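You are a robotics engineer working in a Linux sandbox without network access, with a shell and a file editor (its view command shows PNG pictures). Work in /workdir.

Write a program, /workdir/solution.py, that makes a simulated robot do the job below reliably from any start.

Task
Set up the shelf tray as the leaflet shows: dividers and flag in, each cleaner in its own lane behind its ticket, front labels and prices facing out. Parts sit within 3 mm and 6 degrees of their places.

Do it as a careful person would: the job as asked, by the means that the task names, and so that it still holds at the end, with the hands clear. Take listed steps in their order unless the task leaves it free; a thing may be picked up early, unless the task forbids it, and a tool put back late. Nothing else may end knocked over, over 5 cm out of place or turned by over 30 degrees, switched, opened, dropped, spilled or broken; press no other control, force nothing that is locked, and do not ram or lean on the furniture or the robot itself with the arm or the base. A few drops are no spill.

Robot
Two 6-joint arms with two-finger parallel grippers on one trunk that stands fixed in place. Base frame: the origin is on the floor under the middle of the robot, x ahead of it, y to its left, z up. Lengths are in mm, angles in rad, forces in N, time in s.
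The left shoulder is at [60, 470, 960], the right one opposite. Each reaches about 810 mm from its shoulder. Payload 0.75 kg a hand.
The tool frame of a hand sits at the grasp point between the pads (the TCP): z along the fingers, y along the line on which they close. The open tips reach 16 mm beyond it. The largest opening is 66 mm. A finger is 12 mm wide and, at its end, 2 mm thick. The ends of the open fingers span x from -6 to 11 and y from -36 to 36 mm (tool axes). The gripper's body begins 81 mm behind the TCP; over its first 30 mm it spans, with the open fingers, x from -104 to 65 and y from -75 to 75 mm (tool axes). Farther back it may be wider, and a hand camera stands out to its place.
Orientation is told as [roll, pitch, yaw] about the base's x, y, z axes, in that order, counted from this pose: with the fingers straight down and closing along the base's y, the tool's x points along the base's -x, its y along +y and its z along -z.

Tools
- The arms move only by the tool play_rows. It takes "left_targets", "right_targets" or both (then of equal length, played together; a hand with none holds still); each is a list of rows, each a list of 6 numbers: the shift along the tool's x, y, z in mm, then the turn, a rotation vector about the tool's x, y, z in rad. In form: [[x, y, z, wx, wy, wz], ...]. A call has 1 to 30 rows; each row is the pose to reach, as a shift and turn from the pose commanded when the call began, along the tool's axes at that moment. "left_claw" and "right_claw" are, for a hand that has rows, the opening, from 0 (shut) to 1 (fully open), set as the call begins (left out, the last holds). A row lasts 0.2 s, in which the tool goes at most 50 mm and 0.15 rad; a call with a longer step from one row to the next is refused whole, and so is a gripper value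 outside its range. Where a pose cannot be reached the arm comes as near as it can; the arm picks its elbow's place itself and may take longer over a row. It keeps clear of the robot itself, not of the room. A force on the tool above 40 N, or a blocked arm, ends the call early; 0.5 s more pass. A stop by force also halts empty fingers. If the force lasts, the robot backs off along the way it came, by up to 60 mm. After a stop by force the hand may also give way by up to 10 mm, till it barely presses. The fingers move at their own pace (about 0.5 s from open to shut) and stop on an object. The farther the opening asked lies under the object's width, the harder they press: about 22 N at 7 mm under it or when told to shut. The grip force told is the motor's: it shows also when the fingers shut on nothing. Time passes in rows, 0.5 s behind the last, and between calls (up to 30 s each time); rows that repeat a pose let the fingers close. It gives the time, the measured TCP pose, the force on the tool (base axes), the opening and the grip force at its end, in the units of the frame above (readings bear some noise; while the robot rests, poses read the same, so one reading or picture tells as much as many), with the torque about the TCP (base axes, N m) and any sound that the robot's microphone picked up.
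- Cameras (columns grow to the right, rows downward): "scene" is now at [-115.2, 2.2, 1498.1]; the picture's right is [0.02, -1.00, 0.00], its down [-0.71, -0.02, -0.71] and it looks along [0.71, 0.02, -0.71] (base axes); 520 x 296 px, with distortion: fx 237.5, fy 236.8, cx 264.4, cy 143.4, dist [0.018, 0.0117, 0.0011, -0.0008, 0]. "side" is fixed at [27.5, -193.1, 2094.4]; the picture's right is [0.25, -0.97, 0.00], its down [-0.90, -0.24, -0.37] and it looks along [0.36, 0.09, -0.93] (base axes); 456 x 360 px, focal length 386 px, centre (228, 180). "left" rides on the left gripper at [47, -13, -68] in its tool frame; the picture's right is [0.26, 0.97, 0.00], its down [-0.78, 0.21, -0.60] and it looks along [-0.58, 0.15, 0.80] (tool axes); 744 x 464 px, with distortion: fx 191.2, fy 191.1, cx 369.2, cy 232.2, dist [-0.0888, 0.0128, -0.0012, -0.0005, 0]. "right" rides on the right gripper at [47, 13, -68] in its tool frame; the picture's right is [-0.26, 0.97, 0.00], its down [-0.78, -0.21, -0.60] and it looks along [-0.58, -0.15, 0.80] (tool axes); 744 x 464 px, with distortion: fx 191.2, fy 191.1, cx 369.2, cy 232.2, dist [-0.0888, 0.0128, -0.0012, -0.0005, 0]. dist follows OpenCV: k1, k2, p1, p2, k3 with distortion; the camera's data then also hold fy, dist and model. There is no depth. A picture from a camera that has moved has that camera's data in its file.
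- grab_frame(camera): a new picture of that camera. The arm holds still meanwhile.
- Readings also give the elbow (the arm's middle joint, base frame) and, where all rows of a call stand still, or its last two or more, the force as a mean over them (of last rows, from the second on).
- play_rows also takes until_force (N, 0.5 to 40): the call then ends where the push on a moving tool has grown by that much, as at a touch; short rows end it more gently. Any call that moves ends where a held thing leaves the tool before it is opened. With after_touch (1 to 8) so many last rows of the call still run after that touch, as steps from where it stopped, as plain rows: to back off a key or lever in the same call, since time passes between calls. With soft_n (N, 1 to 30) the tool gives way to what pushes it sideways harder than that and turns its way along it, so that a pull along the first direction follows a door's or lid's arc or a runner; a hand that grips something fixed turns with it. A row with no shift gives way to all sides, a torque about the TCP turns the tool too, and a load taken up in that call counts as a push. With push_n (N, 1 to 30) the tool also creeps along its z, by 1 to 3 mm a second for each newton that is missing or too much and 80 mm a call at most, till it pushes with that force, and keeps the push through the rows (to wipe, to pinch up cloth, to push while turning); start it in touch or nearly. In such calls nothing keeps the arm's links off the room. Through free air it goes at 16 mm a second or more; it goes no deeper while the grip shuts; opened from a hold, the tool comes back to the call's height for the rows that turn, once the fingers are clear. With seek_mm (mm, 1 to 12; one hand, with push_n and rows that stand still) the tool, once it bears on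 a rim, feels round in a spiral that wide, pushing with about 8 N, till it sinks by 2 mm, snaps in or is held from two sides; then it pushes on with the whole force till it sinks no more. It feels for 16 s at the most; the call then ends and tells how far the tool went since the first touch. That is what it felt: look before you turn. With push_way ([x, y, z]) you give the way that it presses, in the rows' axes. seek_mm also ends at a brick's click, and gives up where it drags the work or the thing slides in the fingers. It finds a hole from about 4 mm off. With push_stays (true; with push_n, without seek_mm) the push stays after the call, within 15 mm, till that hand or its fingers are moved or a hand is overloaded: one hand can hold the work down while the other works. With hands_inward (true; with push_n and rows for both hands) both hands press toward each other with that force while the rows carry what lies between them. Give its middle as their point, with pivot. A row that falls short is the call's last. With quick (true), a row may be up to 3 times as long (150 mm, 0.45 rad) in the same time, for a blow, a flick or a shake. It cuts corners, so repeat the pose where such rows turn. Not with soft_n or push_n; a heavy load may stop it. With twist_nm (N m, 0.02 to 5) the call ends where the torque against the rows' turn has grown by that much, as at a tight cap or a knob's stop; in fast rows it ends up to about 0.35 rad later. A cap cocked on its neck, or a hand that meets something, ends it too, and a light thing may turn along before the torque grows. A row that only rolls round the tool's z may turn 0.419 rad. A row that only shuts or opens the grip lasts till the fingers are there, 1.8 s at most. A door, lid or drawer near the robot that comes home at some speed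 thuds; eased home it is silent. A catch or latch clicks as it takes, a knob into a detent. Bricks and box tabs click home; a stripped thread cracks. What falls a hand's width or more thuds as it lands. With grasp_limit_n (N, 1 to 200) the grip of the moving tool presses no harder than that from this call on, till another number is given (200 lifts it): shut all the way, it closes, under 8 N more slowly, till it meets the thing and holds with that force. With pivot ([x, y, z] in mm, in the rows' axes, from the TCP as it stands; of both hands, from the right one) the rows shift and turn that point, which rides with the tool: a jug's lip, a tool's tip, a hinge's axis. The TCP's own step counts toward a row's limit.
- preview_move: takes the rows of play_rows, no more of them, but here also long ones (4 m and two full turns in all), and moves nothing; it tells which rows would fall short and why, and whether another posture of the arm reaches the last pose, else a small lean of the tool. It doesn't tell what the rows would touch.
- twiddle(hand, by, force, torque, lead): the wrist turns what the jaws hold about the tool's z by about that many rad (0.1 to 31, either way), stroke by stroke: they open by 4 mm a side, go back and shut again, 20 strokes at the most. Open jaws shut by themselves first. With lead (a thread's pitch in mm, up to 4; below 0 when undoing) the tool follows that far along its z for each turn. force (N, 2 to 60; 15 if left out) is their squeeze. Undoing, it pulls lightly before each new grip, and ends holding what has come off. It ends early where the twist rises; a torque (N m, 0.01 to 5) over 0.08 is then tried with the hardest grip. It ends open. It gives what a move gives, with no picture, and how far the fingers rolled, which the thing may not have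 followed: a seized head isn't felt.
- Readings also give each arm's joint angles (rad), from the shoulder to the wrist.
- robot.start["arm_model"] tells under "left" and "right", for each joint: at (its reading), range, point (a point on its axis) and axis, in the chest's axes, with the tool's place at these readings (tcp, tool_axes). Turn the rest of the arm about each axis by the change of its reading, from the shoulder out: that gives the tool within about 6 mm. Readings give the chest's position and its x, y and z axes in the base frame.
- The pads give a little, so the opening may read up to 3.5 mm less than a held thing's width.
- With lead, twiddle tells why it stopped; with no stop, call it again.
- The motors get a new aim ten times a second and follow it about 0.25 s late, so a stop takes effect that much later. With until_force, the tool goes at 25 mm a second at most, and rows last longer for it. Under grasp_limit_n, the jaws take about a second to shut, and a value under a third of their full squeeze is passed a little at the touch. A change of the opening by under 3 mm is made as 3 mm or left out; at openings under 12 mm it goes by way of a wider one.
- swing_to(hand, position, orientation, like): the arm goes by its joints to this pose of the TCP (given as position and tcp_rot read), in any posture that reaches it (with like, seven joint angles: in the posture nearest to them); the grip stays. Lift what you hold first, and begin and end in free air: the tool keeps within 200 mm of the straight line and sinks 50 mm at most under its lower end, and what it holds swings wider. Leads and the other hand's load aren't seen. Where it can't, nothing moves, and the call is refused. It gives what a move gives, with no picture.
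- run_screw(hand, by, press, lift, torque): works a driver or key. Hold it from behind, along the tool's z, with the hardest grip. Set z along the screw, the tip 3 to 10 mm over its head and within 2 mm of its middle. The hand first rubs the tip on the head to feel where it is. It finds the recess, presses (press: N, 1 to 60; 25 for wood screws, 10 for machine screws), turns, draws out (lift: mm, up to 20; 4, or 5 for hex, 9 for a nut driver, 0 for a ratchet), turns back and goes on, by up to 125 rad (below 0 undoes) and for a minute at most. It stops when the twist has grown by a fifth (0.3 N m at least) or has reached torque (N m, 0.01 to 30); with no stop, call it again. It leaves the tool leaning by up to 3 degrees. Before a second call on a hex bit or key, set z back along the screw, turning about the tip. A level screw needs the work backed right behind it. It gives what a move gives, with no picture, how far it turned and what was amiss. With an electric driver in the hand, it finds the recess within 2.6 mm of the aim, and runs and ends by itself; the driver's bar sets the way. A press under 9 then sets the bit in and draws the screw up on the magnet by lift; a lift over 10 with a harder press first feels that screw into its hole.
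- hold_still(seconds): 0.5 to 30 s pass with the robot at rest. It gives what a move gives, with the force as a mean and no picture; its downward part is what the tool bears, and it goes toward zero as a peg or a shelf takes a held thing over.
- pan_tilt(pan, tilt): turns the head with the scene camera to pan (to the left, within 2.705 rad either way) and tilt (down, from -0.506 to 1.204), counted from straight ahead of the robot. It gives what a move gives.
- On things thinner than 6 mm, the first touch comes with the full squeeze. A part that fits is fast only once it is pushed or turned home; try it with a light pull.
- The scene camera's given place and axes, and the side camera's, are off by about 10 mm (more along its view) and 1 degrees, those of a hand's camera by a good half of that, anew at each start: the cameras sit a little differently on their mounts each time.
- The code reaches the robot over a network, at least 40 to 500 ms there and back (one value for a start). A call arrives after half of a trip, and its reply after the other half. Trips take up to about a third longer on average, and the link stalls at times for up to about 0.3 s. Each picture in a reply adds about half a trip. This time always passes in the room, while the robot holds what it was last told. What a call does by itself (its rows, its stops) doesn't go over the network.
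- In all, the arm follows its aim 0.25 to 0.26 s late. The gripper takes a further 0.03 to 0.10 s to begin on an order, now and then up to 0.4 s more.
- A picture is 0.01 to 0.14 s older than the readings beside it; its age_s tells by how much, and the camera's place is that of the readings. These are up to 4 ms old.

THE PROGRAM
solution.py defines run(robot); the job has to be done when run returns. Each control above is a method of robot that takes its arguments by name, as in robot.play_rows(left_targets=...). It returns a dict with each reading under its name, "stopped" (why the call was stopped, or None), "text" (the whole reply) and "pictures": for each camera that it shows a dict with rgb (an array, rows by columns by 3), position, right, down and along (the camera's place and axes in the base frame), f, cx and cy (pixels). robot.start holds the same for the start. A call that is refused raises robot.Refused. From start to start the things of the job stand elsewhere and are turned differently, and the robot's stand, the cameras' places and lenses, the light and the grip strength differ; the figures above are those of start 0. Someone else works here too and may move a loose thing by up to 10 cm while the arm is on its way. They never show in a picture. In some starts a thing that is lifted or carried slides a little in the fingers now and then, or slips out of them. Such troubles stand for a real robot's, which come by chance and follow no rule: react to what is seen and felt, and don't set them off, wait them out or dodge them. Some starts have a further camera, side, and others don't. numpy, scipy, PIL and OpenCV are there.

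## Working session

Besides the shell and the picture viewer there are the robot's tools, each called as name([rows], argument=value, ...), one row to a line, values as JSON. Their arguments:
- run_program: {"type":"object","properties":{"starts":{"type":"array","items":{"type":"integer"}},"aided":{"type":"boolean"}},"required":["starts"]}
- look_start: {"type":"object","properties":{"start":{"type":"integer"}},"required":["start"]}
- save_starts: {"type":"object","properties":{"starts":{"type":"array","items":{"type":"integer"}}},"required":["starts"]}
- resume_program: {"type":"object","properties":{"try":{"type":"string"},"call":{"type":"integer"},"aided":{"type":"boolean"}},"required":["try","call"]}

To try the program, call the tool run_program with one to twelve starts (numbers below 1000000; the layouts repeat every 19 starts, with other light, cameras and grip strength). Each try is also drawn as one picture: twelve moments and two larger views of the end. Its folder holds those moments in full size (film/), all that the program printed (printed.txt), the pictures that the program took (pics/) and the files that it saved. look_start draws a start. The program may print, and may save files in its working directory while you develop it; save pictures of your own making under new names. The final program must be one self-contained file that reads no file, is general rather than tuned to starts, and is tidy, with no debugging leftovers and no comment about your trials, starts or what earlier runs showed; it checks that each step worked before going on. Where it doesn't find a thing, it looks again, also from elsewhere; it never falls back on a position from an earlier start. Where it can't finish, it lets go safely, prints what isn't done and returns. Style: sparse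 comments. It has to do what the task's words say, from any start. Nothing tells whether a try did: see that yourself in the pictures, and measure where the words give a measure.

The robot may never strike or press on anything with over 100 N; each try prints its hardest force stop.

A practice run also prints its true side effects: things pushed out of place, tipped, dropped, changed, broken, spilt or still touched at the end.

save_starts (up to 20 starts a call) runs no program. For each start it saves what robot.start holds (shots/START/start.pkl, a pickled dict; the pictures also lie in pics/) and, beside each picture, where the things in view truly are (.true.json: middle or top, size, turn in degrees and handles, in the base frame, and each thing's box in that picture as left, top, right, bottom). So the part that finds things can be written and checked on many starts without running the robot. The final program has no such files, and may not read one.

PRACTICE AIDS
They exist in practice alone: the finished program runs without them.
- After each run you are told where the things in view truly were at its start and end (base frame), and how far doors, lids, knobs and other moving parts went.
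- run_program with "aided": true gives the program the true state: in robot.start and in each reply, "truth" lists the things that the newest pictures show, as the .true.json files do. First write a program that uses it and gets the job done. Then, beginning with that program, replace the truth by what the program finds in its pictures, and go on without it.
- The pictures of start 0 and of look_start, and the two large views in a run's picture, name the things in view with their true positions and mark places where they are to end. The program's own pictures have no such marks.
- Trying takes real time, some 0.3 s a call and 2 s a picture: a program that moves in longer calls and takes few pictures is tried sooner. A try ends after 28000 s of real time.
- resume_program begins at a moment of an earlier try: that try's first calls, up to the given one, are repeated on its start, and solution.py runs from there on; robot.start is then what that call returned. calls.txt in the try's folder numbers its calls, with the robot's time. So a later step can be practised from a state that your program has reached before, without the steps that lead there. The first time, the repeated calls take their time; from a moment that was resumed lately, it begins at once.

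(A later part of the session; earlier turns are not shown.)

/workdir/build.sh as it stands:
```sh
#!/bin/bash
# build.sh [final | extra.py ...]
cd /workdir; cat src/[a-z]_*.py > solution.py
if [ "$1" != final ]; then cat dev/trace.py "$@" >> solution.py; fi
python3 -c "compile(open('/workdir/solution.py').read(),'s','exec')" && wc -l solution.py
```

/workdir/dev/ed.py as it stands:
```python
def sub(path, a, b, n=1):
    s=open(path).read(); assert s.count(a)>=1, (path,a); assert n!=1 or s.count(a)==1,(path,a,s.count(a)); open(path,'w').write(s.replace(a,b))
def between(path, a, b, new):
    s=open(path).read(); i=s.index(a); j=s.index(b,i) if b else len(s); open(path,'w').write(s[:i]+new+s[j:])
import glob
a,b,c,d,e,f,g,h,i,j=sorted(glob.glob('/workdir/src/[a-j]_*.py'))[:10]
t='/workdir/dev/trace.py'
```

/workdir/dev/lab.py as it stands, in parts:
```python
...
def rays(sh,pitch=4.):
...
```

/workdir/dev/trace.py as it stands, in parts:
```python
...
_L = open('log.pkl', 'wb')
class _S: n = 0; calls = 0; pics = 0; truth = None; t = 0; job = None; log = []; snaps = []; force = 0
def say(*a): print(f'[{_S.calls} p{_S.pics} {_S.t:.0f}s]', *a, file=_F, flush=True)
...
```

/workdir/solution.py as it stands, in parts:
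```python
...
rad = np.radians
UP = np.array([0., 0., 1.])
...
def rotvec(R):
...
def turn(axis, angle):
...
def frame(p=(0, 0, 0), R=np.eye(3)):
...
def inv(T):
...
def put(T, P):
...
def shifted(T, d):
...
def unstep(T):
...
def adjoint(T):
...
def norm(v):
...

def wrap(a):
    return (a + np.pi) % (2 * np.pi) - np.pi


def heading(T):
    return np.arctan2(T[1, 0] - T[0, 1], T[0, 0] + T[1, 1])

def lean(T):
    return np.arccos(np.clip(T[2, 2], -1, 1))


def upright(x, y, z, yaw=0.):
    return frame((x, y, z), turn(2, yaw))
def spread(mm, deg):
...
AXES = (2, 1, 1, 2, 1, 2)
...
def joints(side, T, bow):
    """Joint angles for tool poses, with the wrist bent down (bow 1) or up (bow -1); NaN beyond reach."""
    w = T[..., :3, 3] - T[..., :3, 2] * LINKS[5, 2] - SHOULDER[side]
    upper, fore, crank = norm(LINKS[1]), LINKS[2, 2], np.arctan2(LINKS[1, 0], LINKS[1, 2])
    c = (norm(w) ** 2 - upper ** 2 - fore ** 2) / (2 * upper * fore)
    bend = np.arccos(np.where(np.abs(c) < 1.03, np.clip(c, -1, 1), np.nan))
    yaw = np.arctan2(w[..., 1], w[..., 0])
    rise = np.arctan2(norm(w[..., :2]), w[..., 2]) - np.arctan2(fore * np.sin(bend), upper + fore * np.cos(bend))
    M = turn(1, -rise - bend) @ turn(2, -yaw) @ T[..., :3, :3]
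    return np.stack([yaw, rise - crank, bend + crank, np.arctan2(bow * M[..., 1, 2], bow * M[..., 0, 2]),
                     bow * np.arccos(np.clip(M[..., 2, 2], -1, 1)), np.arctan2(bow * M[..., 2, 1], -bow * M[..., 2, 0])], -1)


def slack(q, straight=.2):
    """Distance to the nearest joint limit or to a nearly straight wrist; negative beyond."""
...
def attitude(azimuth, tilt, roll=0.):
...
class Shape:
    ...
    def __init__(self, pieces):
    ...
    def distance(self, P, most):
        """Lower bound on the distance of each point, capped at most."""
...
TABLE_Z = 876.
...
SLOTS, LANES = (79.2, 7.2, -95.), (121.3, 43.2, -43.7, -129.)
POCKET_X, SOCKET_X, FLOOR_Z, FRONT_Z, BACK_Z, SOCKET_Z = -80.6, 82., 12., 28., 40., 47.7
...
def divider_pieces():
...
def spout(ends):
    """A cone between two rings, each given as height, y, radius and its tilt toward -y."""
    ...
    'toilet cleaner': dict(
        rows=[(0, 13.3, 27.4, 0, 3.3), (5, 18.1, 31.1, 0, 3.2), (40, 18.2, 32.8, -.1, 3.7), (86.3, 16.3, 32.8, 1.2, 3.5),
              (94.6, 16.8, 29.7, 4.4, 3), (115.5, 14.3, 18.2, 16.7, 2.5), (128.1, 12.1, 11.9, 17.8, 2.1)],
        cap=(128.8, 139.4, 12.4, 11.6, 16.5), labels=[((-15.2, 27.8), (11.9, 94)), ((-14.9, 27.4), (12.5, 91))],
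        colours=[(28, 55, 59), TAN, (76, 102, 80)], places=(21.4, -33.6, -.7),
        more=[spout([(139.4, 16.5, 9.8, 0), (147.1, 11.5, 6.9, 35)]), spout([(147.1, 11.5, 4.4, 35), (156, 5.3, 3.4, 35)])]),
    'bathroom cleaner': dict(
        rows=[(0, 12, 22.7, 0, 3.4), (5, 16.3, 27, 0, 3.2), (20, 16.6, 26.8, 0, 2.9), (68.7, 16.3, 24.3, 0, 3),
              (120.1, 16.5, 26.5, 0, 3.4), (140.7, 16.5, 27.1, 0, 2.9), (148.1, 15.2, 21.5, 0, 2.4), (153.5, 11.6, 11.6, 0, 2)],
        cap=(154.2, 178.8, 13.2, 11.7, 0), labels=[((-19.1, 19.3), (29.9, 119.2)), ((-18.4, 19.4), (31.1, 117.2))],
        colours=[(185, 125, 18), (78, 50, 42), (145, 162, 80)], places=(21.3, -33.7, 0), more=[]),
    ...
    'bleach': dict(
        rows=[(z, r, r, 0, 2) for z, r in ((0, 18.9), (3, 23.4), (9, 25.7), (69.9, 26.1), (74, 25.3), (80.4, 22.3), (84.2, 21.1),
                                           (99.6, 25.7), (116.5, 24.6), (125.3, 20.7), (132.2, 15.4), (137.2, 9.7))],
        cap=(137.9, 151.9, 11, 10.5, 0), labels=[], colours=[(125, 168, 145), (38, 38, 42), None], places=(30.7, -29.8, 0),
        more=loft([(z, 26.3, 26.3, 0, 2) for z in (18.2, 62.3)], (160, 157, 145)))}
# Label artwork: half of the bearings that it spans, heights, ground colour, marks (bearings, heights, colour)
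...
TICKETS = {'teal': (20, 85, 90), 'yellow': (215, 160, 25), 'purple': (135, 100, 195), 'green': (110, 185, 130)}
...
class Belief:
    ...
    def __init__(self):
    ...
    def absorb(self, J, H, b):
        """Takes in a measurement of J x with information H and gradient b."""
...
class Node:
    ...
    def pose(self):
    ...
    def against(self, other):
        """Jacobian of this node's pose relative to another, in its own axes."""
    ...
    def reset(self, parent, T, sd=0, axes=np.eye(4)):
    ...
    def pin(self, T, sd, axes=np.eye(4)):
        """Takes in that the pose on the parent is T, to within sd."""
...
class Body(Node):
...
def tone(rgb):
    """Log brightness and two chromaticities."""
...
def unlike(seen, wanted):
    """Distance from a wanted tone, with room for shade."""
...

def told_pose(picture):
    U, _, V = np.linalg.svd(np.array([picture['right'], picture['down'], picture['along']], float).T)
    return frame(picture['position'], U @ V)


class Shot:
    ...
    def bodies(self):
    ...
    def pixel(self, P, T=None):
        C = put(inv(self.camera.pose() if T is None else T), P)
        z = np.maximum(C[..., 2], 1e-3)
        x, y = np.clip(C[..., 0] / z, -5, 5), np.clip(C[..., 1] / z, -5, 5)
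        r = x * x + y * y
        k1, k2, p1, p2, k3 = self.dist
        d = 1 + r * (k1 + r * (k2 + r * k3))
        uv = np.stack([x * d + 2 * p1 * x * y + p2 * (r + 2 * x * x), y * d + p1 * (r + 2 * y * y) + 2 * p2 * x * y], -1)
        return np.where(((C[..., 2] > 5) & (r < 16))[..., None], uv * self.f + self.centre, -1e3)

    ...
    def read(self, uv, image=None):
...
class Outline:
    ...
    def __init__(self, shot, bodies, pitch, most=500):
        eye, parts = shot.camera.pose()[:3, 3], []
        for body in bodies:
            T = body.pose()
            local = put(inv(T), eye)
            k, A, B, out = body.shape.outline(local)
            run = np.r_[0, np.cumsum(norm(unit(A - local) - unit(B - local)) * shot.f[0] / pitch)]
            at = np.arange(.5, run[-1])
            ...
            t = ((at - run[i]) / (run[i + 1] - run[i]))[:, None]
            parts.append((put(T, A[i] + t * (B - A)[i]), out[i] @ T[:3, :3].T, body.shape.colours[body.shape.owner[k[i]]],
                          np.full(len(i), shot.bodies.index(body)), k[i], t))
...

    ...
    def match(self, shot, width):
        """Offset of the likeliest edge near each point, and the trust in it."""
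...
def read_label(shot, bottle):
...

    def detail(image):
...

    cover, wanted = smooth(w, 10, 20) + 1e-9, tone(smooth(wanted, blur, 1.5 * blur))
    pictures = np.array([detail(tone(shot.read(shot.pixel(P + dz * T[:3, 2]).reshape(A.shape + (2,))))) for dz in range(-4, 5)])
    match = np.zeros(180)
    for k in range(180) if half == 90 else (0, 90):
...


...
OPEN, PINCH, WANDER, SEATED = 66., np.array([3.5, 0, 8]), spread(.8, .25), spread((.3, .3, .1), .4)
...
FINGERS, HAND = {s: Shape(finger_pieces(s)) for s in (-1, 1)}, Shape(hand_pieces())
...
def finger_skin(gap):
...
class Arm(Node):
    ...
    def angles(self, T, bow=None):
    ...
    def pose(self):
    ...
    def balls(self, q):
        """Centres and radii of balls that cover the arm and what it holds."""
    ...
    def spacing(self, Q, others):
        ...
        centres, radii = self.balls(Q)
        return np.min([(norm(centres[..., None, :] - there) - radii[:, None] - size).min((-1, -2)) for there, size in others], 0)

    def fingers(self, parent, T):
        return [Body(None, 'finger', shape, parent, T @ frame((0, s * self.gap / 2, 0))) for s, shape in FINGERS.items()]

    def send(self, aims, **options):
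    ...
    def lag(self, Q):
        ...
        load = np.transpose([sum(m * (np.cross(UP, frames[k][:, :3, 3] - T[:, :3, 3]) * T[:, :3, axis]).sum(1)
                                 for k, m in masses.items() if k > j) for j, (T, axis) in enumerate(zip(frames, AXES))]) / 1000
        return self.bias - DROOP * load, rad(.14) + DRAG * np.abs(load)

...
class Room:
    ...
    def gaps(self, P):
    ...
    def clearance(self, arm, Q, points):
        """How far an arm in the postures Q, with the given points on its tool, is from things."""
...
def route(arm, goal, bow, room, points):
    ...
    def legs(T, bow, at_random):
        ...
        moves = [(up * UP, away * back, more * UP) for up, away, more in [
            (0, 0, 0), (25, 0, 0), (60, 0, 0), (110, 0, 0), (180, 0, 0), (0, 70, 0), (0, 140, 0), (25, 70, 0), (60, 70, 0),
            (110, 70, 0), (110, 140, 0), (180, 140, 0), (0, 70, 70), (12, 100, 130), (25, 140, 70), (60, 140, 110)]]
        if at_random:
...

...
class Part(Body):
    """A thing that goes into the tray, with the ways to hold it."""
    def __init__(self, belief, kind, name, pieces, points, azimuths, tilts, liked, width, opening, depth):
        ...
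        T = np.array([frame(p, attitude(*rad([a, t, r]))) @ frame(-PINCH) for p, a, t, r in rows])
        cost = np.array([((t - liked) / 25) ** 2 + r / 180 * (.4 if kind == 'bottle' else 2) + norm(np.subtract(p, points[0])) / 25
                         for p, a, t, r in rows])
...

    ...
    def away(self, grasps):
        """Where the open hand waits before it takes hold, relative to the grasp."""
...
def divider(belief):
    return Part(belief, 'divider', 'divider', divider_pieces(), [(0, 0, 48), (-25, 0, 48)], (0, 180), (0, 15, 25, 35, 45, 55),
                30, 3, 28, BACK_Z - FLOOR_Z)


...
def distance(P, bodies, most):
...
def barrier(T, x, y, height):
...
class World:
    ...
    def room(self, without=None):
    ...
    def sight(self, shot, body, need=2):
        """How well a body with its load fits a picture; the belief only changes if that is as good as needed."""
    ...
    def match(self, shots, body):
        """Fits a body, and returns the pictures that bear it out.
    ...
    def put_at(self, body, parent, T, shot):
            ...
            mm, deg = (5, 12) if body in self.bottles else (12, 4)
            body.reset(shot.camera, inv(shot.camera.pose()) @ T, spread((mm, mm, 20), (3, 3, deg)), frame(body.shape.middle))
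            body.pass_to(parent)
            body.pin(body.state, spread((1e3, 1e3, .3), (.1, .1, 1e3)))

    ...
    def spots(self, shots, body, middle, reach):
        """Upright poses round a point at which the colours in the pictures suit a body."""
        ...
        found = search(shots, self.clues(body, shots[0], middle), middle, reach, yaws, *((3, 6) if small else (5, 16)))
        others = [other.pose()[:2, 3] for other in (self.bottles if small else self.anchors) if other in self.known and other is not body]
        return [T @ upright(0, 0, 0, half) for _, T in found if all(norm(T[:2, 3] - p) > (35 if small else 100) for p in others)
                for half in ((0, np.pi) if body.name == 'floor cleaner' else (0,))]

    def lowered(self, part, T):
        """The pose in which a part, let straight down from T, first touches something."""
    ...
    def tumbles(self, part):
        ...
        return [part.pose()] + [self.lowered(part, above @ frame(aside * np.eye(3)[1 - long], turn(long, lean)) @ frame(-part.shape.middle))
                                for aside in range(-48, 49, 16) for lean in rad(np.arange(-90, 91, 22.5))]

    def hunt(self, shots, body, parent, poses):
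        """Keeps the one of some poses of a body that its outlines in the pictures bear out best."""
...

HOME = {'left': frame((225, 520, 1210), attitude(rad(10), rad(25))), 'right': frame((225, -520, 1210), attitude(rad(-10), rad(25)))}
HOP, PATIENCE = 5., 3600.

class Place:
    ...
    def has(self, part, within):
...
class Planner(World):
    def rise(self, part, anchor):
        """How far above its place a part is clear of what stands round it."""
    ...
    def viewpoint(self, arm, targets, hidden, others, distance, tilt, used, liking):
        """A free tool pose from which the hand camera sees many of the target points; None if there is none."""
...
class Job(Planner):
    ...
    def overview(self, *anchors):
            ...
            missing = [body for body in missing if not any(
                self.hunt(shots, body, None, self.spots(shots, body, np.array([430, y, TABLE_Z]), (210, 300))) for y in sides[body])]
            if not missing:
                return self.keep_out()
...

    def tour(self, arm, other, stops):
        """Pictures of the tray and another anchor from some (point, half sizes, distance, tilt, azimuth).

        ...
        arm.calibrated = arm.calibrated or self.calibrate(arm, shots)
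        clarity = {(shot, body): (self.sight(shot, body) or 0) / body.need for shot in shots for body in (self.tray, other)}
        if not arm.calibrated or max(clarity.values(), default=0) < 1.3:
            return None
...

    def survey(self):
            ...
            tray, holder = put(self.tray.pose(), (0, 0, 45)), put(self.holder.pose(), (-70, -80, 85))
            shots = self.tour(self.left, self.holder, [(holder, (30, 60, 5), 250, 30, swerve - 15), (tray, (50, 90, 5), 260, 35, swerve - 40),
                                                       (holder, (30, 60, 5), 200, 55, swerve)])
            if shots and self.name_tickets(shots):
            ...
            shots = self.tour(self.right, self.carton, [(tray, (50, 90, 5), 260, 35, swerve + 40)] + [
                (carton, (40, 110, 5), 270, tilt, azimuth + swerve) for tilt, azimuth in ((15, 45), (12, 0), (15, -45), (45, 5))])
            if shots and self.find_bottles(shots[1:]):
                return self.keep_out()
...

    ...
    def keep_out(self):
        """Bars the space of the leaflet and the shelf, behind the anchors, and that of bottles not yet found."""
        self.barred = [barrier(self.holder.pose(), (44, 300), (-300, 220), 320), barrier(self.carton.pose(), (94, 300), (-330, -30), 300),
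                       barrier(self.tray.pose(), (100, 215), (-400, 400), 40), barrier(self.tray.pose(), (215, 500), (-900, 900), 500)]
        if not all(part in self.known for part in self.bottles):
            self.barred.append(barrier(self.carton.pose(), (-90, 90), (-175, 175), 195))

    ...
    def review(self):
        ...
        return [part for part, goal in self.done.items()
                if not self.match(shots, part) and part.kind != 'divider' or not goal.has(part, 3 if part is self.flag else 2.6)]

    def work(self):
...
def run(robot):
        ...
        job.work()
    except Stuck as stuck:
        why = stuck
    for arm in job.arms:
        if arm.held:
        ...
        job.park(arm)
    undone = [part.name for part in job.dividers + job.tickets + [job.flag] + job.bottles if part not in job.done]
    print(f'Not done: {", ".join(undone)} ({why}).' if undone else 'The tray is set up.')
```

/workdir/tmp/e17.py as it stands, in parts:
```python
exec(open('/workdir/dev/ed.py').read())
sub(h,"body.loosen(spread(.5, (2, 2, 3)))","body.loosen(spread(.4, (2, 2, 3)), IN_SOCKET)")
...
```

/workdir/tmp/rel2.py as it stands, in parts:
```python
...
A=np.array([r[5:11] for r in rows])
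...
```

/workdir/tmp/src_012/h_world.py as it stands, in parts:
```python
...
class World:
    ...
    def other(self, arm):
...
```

```bash
cd /workdir && cp solution.py tmp/sol_before_tidy.py && cat > tmp/e18.py <<'EOF'
exec(open('/workdir/dev/ed.py').read())
P=dict(zip('abcdefghij',(a,b,c,d,e,f,g,h,i,j)))
N={}
def L(key,text): N[key]=text
L('a133','''                     bow * np.arccos(np.clip(M[..., 2, 2], -1, 1)),
                     np.arctan2(bow * M[..., 2, 1], -bow * M[..., 2, 0])], -1)''')
L('c72','''        rows=[(0, 13.3, 27.4, 0, 3.3), (5, 18.1, 31.1, 0, 3.2), (40, 18.2, 32.8, -.1, 3.7),
              (86.3, 16.3, 32.8, 1.2, 3.5), (94.6, 16.8, 29.7, 4.4, 3), (115.5, 14.3, 18.2, 16.7, 2.5),''')
L('c73','''              (128.1, 12.1, 11.9, 17.8, 2.1)],''')
L('c76','''        more=[spout([(139.4, 16.5, 9.8, 0), (147.1, 11.5, 6.9, 35)]),
              spout([(147.1, 11.5, 4.4, 35), (156, 5.3, 3.4, 35)])]),''')
L('c79','''              (120.1, 16.5, 26.5, 0, 3.4), (140.7, 16.5, 27.1, 0, 2.9), (148.1, 15.2, 21.5, 0, 2.4),
              (153.5, 11.6, 11.6, 0, 2)],''')
L('c88','''        rows=[(z, r, r, 0, 2) for z, r in (
            (0, 18.9), (3, 23.4), (9, 25.7), (69.9, 26.1), (74, 25.3), (80.4, 22.3), (84.2, 21.1),''')
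L('c89','''            (99.6, 25.7), (116.5, 24.6), (125.3, 20.7), (132.2, 15.4), (137.2, 9.7))],''')
L('c90','''        cap=(137.9, 151.9, 11, 10.5, 0), labels=[],
        colours=[(125, 168, 145), (38, 38, 42), None], places=(30.7, -29.8, 0),''')
L('d86','''        miss = unstep(inv(self.state @ axes) @ T @ axes)
        self.belief.absorb(adjoint(inv(axes)) @ self.against(self.parent), H, H @ miss)''')
L('e56','''        uv = np.stack([x * d + 2 * p1 * x * y + p2 * (r + 2 * x * x),
                       y * d + p1 * (r + 2 * y * y) + 2 * p2 * x * y], -1)''')
L('e101','''            parts.append((put(T, A[i] + t * (B - A)[i]), out[i] @ T[:3, :3].T,''')
L('e102','''                          body.shape.colours[body.shape.owner[k[i]]], np.full(len(i), shot.bodies.index(body))))''')
L('e103','''        self.P, self.out, self.colour, self.body = map(np.concatenate, zip(*parts))''')
L('e136','''        seen = np.pad(tone(profile), ((0, 0), (3, 3), (0, 0)), 'edge')
        wanted = tone(self.colour)[:, None].astype(np.float32)''')
L('f38','''                vote = sum(free * (np.exp(-unlike(seen, wanted[0]) ** 2 / 2) - np.exp(-unlike(seen, wanted[1]) ** 2 / 2))''')
L('f38','''                vote = sum(free * (alike(seen, wanted[0]) - alike(seen, wanted[1])) for seen, free in layers[level])''')
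L('f39','''                votes[level] = vote.astype(np.float32) * (weight / len(points) / len(shots))''')
L('f87','''    pictures = np.array([detail(tone(shot.read(shot.pixel(P + dz * T[:3, 2]).reshape(A.shape + (2,)))))
                         for dz in range(-4, 5)])''')
L('g41','''        errors = np.r_[rad([1.3, 1.1, 1.1, 2.5, 1.6, 3]), spread((2, 2, 2.5), .3), WANDER]
        super().__init__(belief, None, np.zeros(18), errors)''')
L('g105','''        return np.min([(norm(centres[..., None, :] - there) - radii[:, None] - size).min((-1, -2))
                       for there, size in others], 0)''')
L('g108','''        return [Body(None, 'finger', shape, parent, T @ frame((0, s * self.gap / 2, 0)))
                for s, shape in FINGERS.items()]''')
L('g132','''                                 for k, m in masses.items() if k > j)
                             for j, (T, axis) in enumerate(zip(frames, AXES))]) / 1000''')
L('g164','''        steps = np.abs(np.diff(np.vstack([self.q, Q]), axis=0)).max(1)
        fine = np.cumprod((slack(Q) > -.08) & (steps < .3)).astype(bool)''')
L('g180','''        layers = [(height < level - .3).astype(np.uint8) for level in range(self.SIZE[2])]
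        flat = np.array([np.minimum(cv2.distanceTransform(free, cv2.DIST_L2, 3), 15) ** 2''')
L('g181','''                         for free in layers], np.uint8).reshape(self.SIZE[2], -1)''')
L('g210','''    """Joint angles and speeds along a cheap way to a tool pose, with legs up and aside at either end; else None."""''')
L('g229','''            (0, 0, 0), (25, 0, 0), (60, 0, 0), (110, 0, 0), (180, 0, 0), (0, 70, 0), (0, 140, 0), (25, 70, 0),
            (60, 70, 0), (110, 70, 0), (110, 140, 0), (180, 140, 0), (0, 70, 70), (12, 100, 130), (25, 140, 70),''')
L('g230','''            (60, 140, 110)]]''')
L('h14','''        cost = np.array([((t - liked) / 25) ** 2 + r / 180 * (.4 if kind == 'bottle' else 2)''')
L('h15','''                         + norm(np.subtract(p, points[0])) / 25 for p, a, t, r in rows])''')
L('h24','''        centres = self.shape.middle + np.outer(np.linspace(-.4, .4, 5) * size[long], np.eye(3)[long])
        self.balls = np.c_[centres, np.full(5, radius)]''')
L('h40','''    return Part(belief, 'divider', 'divider', divider_pieces(), [(0, 0, 48), (-25, 0, 48)], (0, 180),''')
L('h41','''                (0, 15, 25, 35, 45, 55), 30, 3, 28, BACK_Z - FLOOR_Z)''')
L('h89','''        return [body] + [part for part in self.parts() if part.parent is body]

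    def parts(self):
        return self.dividers + self.tickets + [self.flag] + self.bottles''')
L('h116','''            if each is arm:
                shot.hands += each.fingers(lens, inv(each.camera.state))
            else:''')
L('h117','''                shot.hands += each.fingers(None, each.pose()) + [Body(None, 'hand', HAND, None, each.pose())]''')
L('h179','''            body.reset(shot.camera, inv(shot.camera.pose()) @ T, spread((mm, mm, 20), (3, 3, deg)),
                       frame(body.shape.middle))''')
L('h200','''        others = [other.pose()[:2, 3] for other in (self.bottles if small else self.anchors)
                  if other in self.known and other is not body]''')
L('h201','''        return [T @ upright(0, 0, 0, half) for _, T in found
                if all(norm(T[:2, 3] - p) > (35 if small else 100) for p in others)''')
L('h215','''        falls = [above @ frame(aside * np.eye(3)[1 - long], turn(long, lean)) @ frame(-part.shape.middle)''')
L('h216','''                 for aside in range(-48, 49, 16) for lean in rad(np.arange(-90, 91, 22.5))]
        return [part.pose()] + [self.lowered(part, T) for T in falls]''')
L('h229','''                free = not parent or (distance(put(body.pose(), body.skin), neighbours, 3) < 2).mean() < .2
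                if score > best and free:''')
L('i5','''HOME = {'left': frame((225, 520, 1210), attitude(rad(10), rad(25))),
        'right': frame((225, -520, 1210), attitude(rad(-10), rad(25)))}''')
L('i25','''        return (part.parent is self.anchor and norm(put(T, points) - points).max() < within
                and norm(rotvec(T[:3, :3])) < rad(2 * within))''')
L('i38','''        aways = part.away(grasps) @ np.swapaxes(poses[:, :3, :3], 1, 2)
        Q = [arm.angles(shifted(T, d), bows) for d in (0, rises, aways)]''')
L('i44','''            postures = np.array([there[ok], away[ok]] if part.kind == 'flag' else [there[ok]])
            gap = room.clearance(arm, postures, finger_skin(part.opening)).min(0)''')
L('i45','''            cramp = (np.maximum(.35 - spare[ok], 0) / .17) ** 2 + (np.maximum(20 - gap, 0) / 7) ** 2
            row[ok] = np.where(gap > 3, cramp, np.inf)''')
L('i52','''            spots = {'divider': [(0, y) for y in SLOTS], 'ticket': [(POCKET_X, y) for y in LANES]}.get(part.kind, [])''')
L('i112','''        lines = targets[:, None] + rays[:, :, None] * np.arange(10, 130, 4.)[:, None]
        clear = self.room(hidden).gaps(lines).min(-1) > 0''')
L('j29','''            balls = [*others, arm.twin.balls(arm.twin.q)]
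            T = self.viewpoint(arm, targets, hidden, balls, distance, tilt, used, liking)''')
L('j41','''        missing = list(anchors)
        sides = {self.tray: (50, -330, 450), self.holder: (450, 50, -330), self.carton: (-330, 50, 450)}''')
L('j49','''                self.hunt(shots, body, None, self.spots(shots, body, np.array([430, y, TABLE_Z]), (210, 300)))
                for y in sides[body])]''')
L('j65','''        clarity = {(shot, body): (self.sight(shot, body) or 0) / body.need
                   for shot in shots for body in (self.tray, other)}''')
L('j80','''            shots = self.tour(self.left, self.holder, [(holder, (30, 60, 5), 250, 30, swerve - 15),
                                                       (tray, (50, 90, 5), 260, 35, swerve - 40),''')
L('j91','''                (carton, (40, 110, 5), 270, tilt, azimuth + swerve)
                for tilt, azimuth in ((15, 45), (12, 0), (15, -45), (45, 5))])''')
L('j102','''                    floor = put(self.carton.pose(), (0, 0, 4))
                    self.hunt(shots, part, self.carton, self.spots(shots, part, floor, (110, 200)))''')
L('j109','''        self.barred = [barrier(self.holder.pose(), (44, 300), (-300, 220), 320),
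                       barrier(self.carton.pose(), (94, 300), (-330, -30), 300),''')
L('j110','''                       barrier(self.tray.pose(), (100, 215), (-400, 400), 40),
                       barrier(self.tray.pose(), (215, 500), (-900, 900), 500)]''')
L('j127','''            misfit = unlike(np.array(tones)[:, None], tone(np.float32(list(TICKETS.values()))))
            costs.append(np.mean(np.minimum(misfit, 4), 0))''')
L('j179','''            in_line = (own[0] * np.cos(azimuth) + own[1] * np.sin(azimuth)) ** 2
            return -(part.kind in ('bottle', 'flag')) * (edge_on + in_line)''')
L('j222','''        pads = frame(put(grasp, PINCH), np.c_[np.cross(grasp[:3, 1], UP), grasp[:3, 1], UP])
        twist = part.kind == 'bottle\'''')
L('j239','''            lowest = put(inv(anchor.pose()) @ part.pose(), part.foot)[:, 2].min()
            short = self.rise(part, anchor) + self.floor[anchor] - lowest''')
L('j314','''            resting = upright(*part.state[:2, 3], place.T[2, 3], heading(part.state))
            part.pin(resting, spread((1e3, 1e3, mm), (deg, deg, 1e3)))''')
L('j405','''                corners = itertools.product((-85, 0), (side * y - 60, side * y + 60), (60, 120))
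                targets = put(self.tray.pose(), list(corners))''')
L('j413','''                if not self.match(shots, part) and part.kind != 'divider'
                or not goal.has(part, 3 if part is self.flag else 2.6)]''')
for k,p in P.items():
    lines=open(p).read().split('\n')
    for key,text in N.items():
        if key[0]==k: lines[int(key[1:])-1]=text
    open(p,'w').write('\n'.join(lines))
sub(e,"def told_pose","def alike(seen, wanted):\n    return np.exp(-unlike(seen, wanted) ** 2 / 2)\n\n\ndef told_pose")
sub(j,"for part in job.dividers + job.tickets + [job.flag] + job.bottles if","for part in job.parts() if")
W="def wrap(a):\n    return (a + np.pi) % (2 * np.pi) - np.pi\n\n\n"; Le="def lean(T):\n    return np.arccos(np.clip(T[2, 2], -1, 1))\n\n\n"
sub(a,W,''); sub(a,Le,''); sub(t,"class _S:",W+Le+"class _S:")
EOF
grep -n "\.edge\|\.t\b" src/*.py | grep -v "self.P, self.out" | head -3; python3 tmp/e18.py && ./build.sh final && awk 'length>120 {print FNR":"$0}' solution.py; python3 - <<'EOF'
import ast,difflib
u=lambda p: ast.unparse(ast.parse(open(p).read())).split('\n')
for l in difflib.unified_diff(u('/workdir/tmp/sol_before_tidy.py'),u('/workdir/solution.py'),n=0,lineterm=''):
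    if l[0] in '+-' and len(l.strip())>1: print(l[0],l[1:].strip()[:170])
EOF
grep -ln "wrap(\|lean(" dev/*.py tmp/rel2.py
```

```text
1947 solution.py
- --
+ ++
- def wrap(a):
- return (a + np.pi) % (2 * np.pi) - np.pi
- def lean(T):
- return np.arccos(np.clip(T[2, 2], -1, 1))
- self.belief.absorb(adjoint(inv(axes)) @ self.against(self.parent), H, H @ unstep(inv(self.state @ axes) @ T @ axes))
+ miss = unstep(inv(self.state @ axes) @ T @ axes)
+ self.belief.absorb(adjoint(inv(axes)) @ self.against(self.parent), H, H @ miss)
+ def alike(seen, wanted):
+ return np.exp(-unlike(seen, wanted) ** 2 / 2)
- parts.append((put(T, A[i] + t * (B - A)[i]), out[i] @ T[:3, :3].T, body.shape.colours[body.shape.owner[k[i]]], np.full(len(i), shot.bodies.index(body)), k[i], t))
- self.P, self.out, self.colour, self.body, self.edge, self.t = map(np.concatenate, zip(*parts))
+ parts.append((put(T, A[i] + t * (B - A)[i]), out[i] @ T[:3, :3].T, body.shape.colours[body.shape.owner[k[i]]], np.full(len(i), shot.bodies.index(body))))
+ self.P, self.out, self.colour, self.body = map(np.concatenate, zip(*parts))
- seen, wanted = (np.pad(tone(profile), ((0, 0), (3, 3), (0, 0)), 'edge'), tone(self.colour)[:, None].astype(np.float32))
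+ seen = np.pad(tone(profile), ((0, 0), (3, 3), (0, 0)), 'edge')
+ wanted = tone(self.colour)[:, None].astype(np.float32)
- votes[level] = sum((free * (np.exp(-unlike(seen, wanted[0]) ** 2 / 2) - np.exp(-unlike(seen, wanted[1]) ** 2 / 2)) for seen, free in layers[level])).astype(np.float32) * 
+ vote = sum((free * (alike(seen, wanted[0]) - alike(seen, wanted[1])) for seen, free in layers[level]))
+ votes[level] = vote.astype(np.float32) * (weight / len(points) / len(shots))
- super().__init__(belief, None, np.zeros(18), np.r_[rad([1.3, 1.1, 1.1, 2.5, 1.6, 3]), spread((2, 2, 2.5), 0.3), WANDER])
+ errors = np.r_[rad([1.3, 1.1, 1.1, 2.5, 1.6, 3]), spread((2, 2, 2.5), 0.3), WANDER]
+ super().__init__(belief, None, np.zeros(18), errors)
- fine = np.cumprod((slack(Q) > -0.08) & (np.abs(np.diff(np.vstack([self.q, Q]), axis=0)).max(1) < 0.3)).astype(bool)
+ steps = np.abs(np.diff(np.vstack([self.q, Q]), axis=0)).max(1)
+ fine = np.cumprod((slack(Q) > -0.08) & (steps < 0.3)).astype(bool)
- flat = np.array([np.minimum(cv2.distanceTransform((height < level - 0.3).astype(np.uint8), cv2.DIST_L2, 3), 15) ** 2 for level in range(self.SIZE[2])], np.uint8).reshape(
+ layers = [(height < level - 0.3).astype(np.uint8) for level in range(self.SIZE[2])]
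+ flat = np.array([np.minimum(cv2.distanceTransform(free, cv2.DIST_L2, 3), 15) ** 2 for free in layers], np.uint8).reshape(self.SIZE[2], -1)
- """Joint angles and speeds along a cheap way to a tool pose, with a leg up, aside and up at either end; else None."""
+ """Joint angles and speeds along a cheap way to a tool pose, with legs up and aside at either end; else None."""
- self.balls = np.c_[self.shape.middle + np.outer(np.linspace(-0.4, 0.4, 5) * size[long], np.eye(3)[long]), np.full(5, radius)]
+ centres = self.shape.middle + np.outer(np.linspace(-0.4, 0.4, 5) * size[long], np.eye(3)[long])
+ self.balls = np.c_[centres, np.full(5, radius)]
- return [body] + [part for part in self.dividers + self.tickets + [self.flag] + self.bottles if part.parent is body]
+ return [body] + [part for part in self.parts() if part.parent is body]
+ def parts(self):
+ return self.dividers + self.tickets + [self.flag] + self.bottles
- shot.hands += each.fingers(lens, inv(each.camera.state)) if each is arm else each.fingers(None, each.pose()) + [Body(None, 'hand', HAND, None, each.pose())]
+ if each is arm:
+ shot.hands += each.fingers(lens, inv(each.camera.state))
+ else:
+ shot.hands += each.fingers(None, each.pose()) + [Body(None, 'hand', HAND, None, each.pose())]
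- return [part.pose()] + [self.lowered(part, above @ frame(aside * np.eye(3)[1 - long], turn(long, lean)) @ frame(-part.shape.middle)) for aside in range(-48, 49, 16) for l
+ falls = [above @ frame(aside * np.eye(3)[1 - long], turn(long, lean)) @ frame(-part.shape.middle) for aside in range(-48, 49, 16) for lean in rad(np.arange(-90, 91, 22.5)
+ return [part.pose()] + [self.lowered(part, T) for T in falls]
- if score > best and (not parent or (distance(put(body.pose(), body.skin), neighbours, 3) < 2).mean() < 0.2):
+ free = not parent or (distance(put(body.pose(), body.skin), neighbours, 3) < 2).mean() < 0.2
+ if score > best and free:
- Q = [arm.angles(shifted(T, d), bows) for d in (0, rises, part.away(grasps) @ np.swapaxes(poses[:, :3, :3], 1, 2))]
+ aways = part.away(grasps) @ np.swapaxes(poses[:, :3, :3], 1, 2)
+ Q = [arm.angles(shifted(T, d), bows) for d in (0, rises, aways)]
- gap = room.clearance(arm, np.array([there[ok], away[ok]][:2 if part.kind == 'flag' else 1]), finger_skin(part.opening)).min(0)
- row[ok] = np.where(gap > 3, (np.maximum(0.35 - spare[ok], 0) / 0.17) ** 2 + (np.maximum(20 - gap, 0) / 7) ** 2, np.inf)
+ postures = np.array([there[ok], away[ok]] if part.kind == 'flag' else [there[ok]])
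+ gap = room.clearance(arm, postures, finger_skin(part.opening)).min(0)
+ cramp = (np.maximum(0.35 - spare[ok], 0) / 0.17) ** 2 + (np.maximum(20 - gap, 0) / 7) ** 2
+ row[ok] = np.where(gap > 3, cramp, np.inf)
- spots = {'divider': [(0, y) for y in SLOTS], 'ticket': [(POCKET_X, y) for y in LANES], 'flag': []}[part.kind]
+ spots = {'divider': [(0, y) for y in SLOTS], 'ticket': [(POCKET_X, y) for y in LANES]}.get(part.kind, [])
- clear = self.room(hidden).gaps(targets[:, None] + rays[:, :, None] * np.arange(10, 130, 4.0)[:, None]).min(-1) > 0
+ lines = targets[:, None] + rays[:, :, None] * np.arange(10, 130, 4.0)[:, None]
+ clear = self.room(hidden).gaps(lines).min(-1) > 0
- T = self.viewpoint(arm, targets, hidden, [*others, arm.twin.balls(arm.twin.q)], distance, tilt, used, liking)
+ balls = [*others, arm.twin.balls(arm.twin.q)]
+ T = self.viewpoint(arm, targets, hidden, balls, distance, tilt, used, liking)
- missing, sides = (list(anchors), {self.tray: (50, -330, 450), self.holder: (450, 50, -330), self.carton: (-330, 50, 450)})
+ missing = list(anchors)
+ sides = {self.tray: (50, -330, 450), self.holder: (450, 50, -330), self.carton: (-330, 50, 450)}
- self.hunt(shots, part, self.carton, self.spots(shots, part, put(self.carton.pose(), (0, 0, 4)), (110, 200)))
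+ floor = put(self.carton.pose(), (0, 0, 4))
+ self.hunt(shots, part, self.carton, self.spots(shots, part, floor, (110, 200)))
- costs.append(np.mean(np.minimum(unlike(np.array(tones)[:, None], tone(np.float32(list(TICKETS.values())))), 4), 0))
+ misfit = unlike(np.array(tones)[:, None], tone(np.float32(list(TICKETS.values()))))
+ costs.append(np.mean(np.minimum(misfit, 4), 0))
- return -(part.kind in ('bottle', 'flag')) * (edge_on + (own[0] * np.cos(azimuth) + own[1] * np.sin(azimuth)) ** 2)
+ in_line = (own[0] * np.cos(azimuth) + own[1] * np.sin(azimuth)) ** 2
+ return -(part.kind in ('bottle', 'flag')) * (edge_on + in_line)
- pads, twist = (frame(put(grasp, PINCH), np.c_[np.cross(grasp[:3, 1], UP), grasp[:3, 1], UP]), part.kind == 'bottle')
+ pads = frame(put(grasp, PINCH), np.c_[np.cross(grasp[:3, 1], UP), grasp[:3, 1], UP])
+ twist = part.kind == 'bottle'
- short = self.rise(part, anchor) + self.floor[anchor] - put(inv(anchor.pose()) @ part.pose(), part.foot)[:, 2].min()
+ lowest = put(inv(anchor.pose()) @ part.pose(), part.foot)[:, 2].min()
+ short = self.rise(part, anchor) + self.floor[anchor] - lowest
- part.pin(upright(*part.state[:2, 3], place.T[2, 3], heading(part.state)), spread((1000.0, 1000.0, mm), (deg, deg, 1000.0)))
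+ resting = upright(*part.state[:2, 3], place.T[2, 3], heading(part.state))
+ part.pin(resting, spread((1000.0, 1000.0, mm), (deg, deg, 1000.0)))
- targets = put(self.tray.pose(), list(itertools.product((-85, 0), (side * y - 60, side * y + 60), (60, 120))))
+ corners = itertools.product((-85, 0), (side * y - 60, side * y + 60), (60, 120))
+ targets = put(self.tray.pose(), list(corners))
- undone = [part.name for part in job.dividers + job.tickets + [job.flag] + job.bottles if part not in job.done]
+ undone = [part.name for part in job.parts() if part not in job.done]
dev/trace.py
```

```bash
cd /workdir && python3 - <<'EOF'
exec(open('/workdir/dev/ed.py').read())
sub(j,'''    except Stuck as stuck:
        why = stuck
''','''    except (Stuck, robot.Refused, np.linalg.LinAlgError) as trouble:
        why = trouble
''')
EOF
./build.sh final && A="[1,6]" B="[10,17]" bash tmp/dryall.sh; rm -rf tmp/src_017; cp -r src tmp/src_017; md5sum solution.py; tail -18 solution.py; python3 -c "
import numpy as np
r=np.random.default_rng(5); print([int(19*r.integers(20,50000)+l) for l in (6,9,10,11,12,14,17,0,3,8,13,16)])"
```

```text
1947 solution.py
1 ok tray [501.  55.] hops 23 calls 463 rows 3963 pics 263 25s
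      1 bath:R az-21 t20T>az-71 t20T@c55 q0.84 0,1 | <az-61 t35u d582> | NOVIEW | <az-30 t65u d344>
6 ok tray [407.  86.] hops 21 calls 438 rows 3919 pics 241 27s
      1 toil:L az-44 t60u>az-54 t60u q2.09 0,0 | <az-108 t0T d461> | NOVIEW | <az30 t50u d269>
10 ok tray [361.  21.] hops 21 calls 427 rows 3762 pics 241 25s
17 ok tray [381.  39.] hops 21 calls 426 rows 3736 pics 241 24s
fced58c8486914393bee6d3229c03af0  solution.py
                if not goal.has(part, 2.4):
                    self.bring(part, goal)
                self.done[part] = goal


def run(robot):
    job, why = Job(robot), 'not seen in place at the end'
    try:
        job.work()
    except (Stuck, robot.Refused, np.linalg.LinAlgError) as trouble:
        why = trouble
    for arm in job.arms:
        if arm.held:
            job.let_go(arm)
    for arm in job.arms:
        job.park(arm)
    undone = [part.name for part in job.parts() if part not in job.done]
    print(f'Not done: {", ".join(undone)} ({why}).' if undone else 'The tray is set up.')
[637380, 764835, 21898, 767611, 445619, 489739, 598878, 271776, 930547, 51593, 264303, 364436]
```

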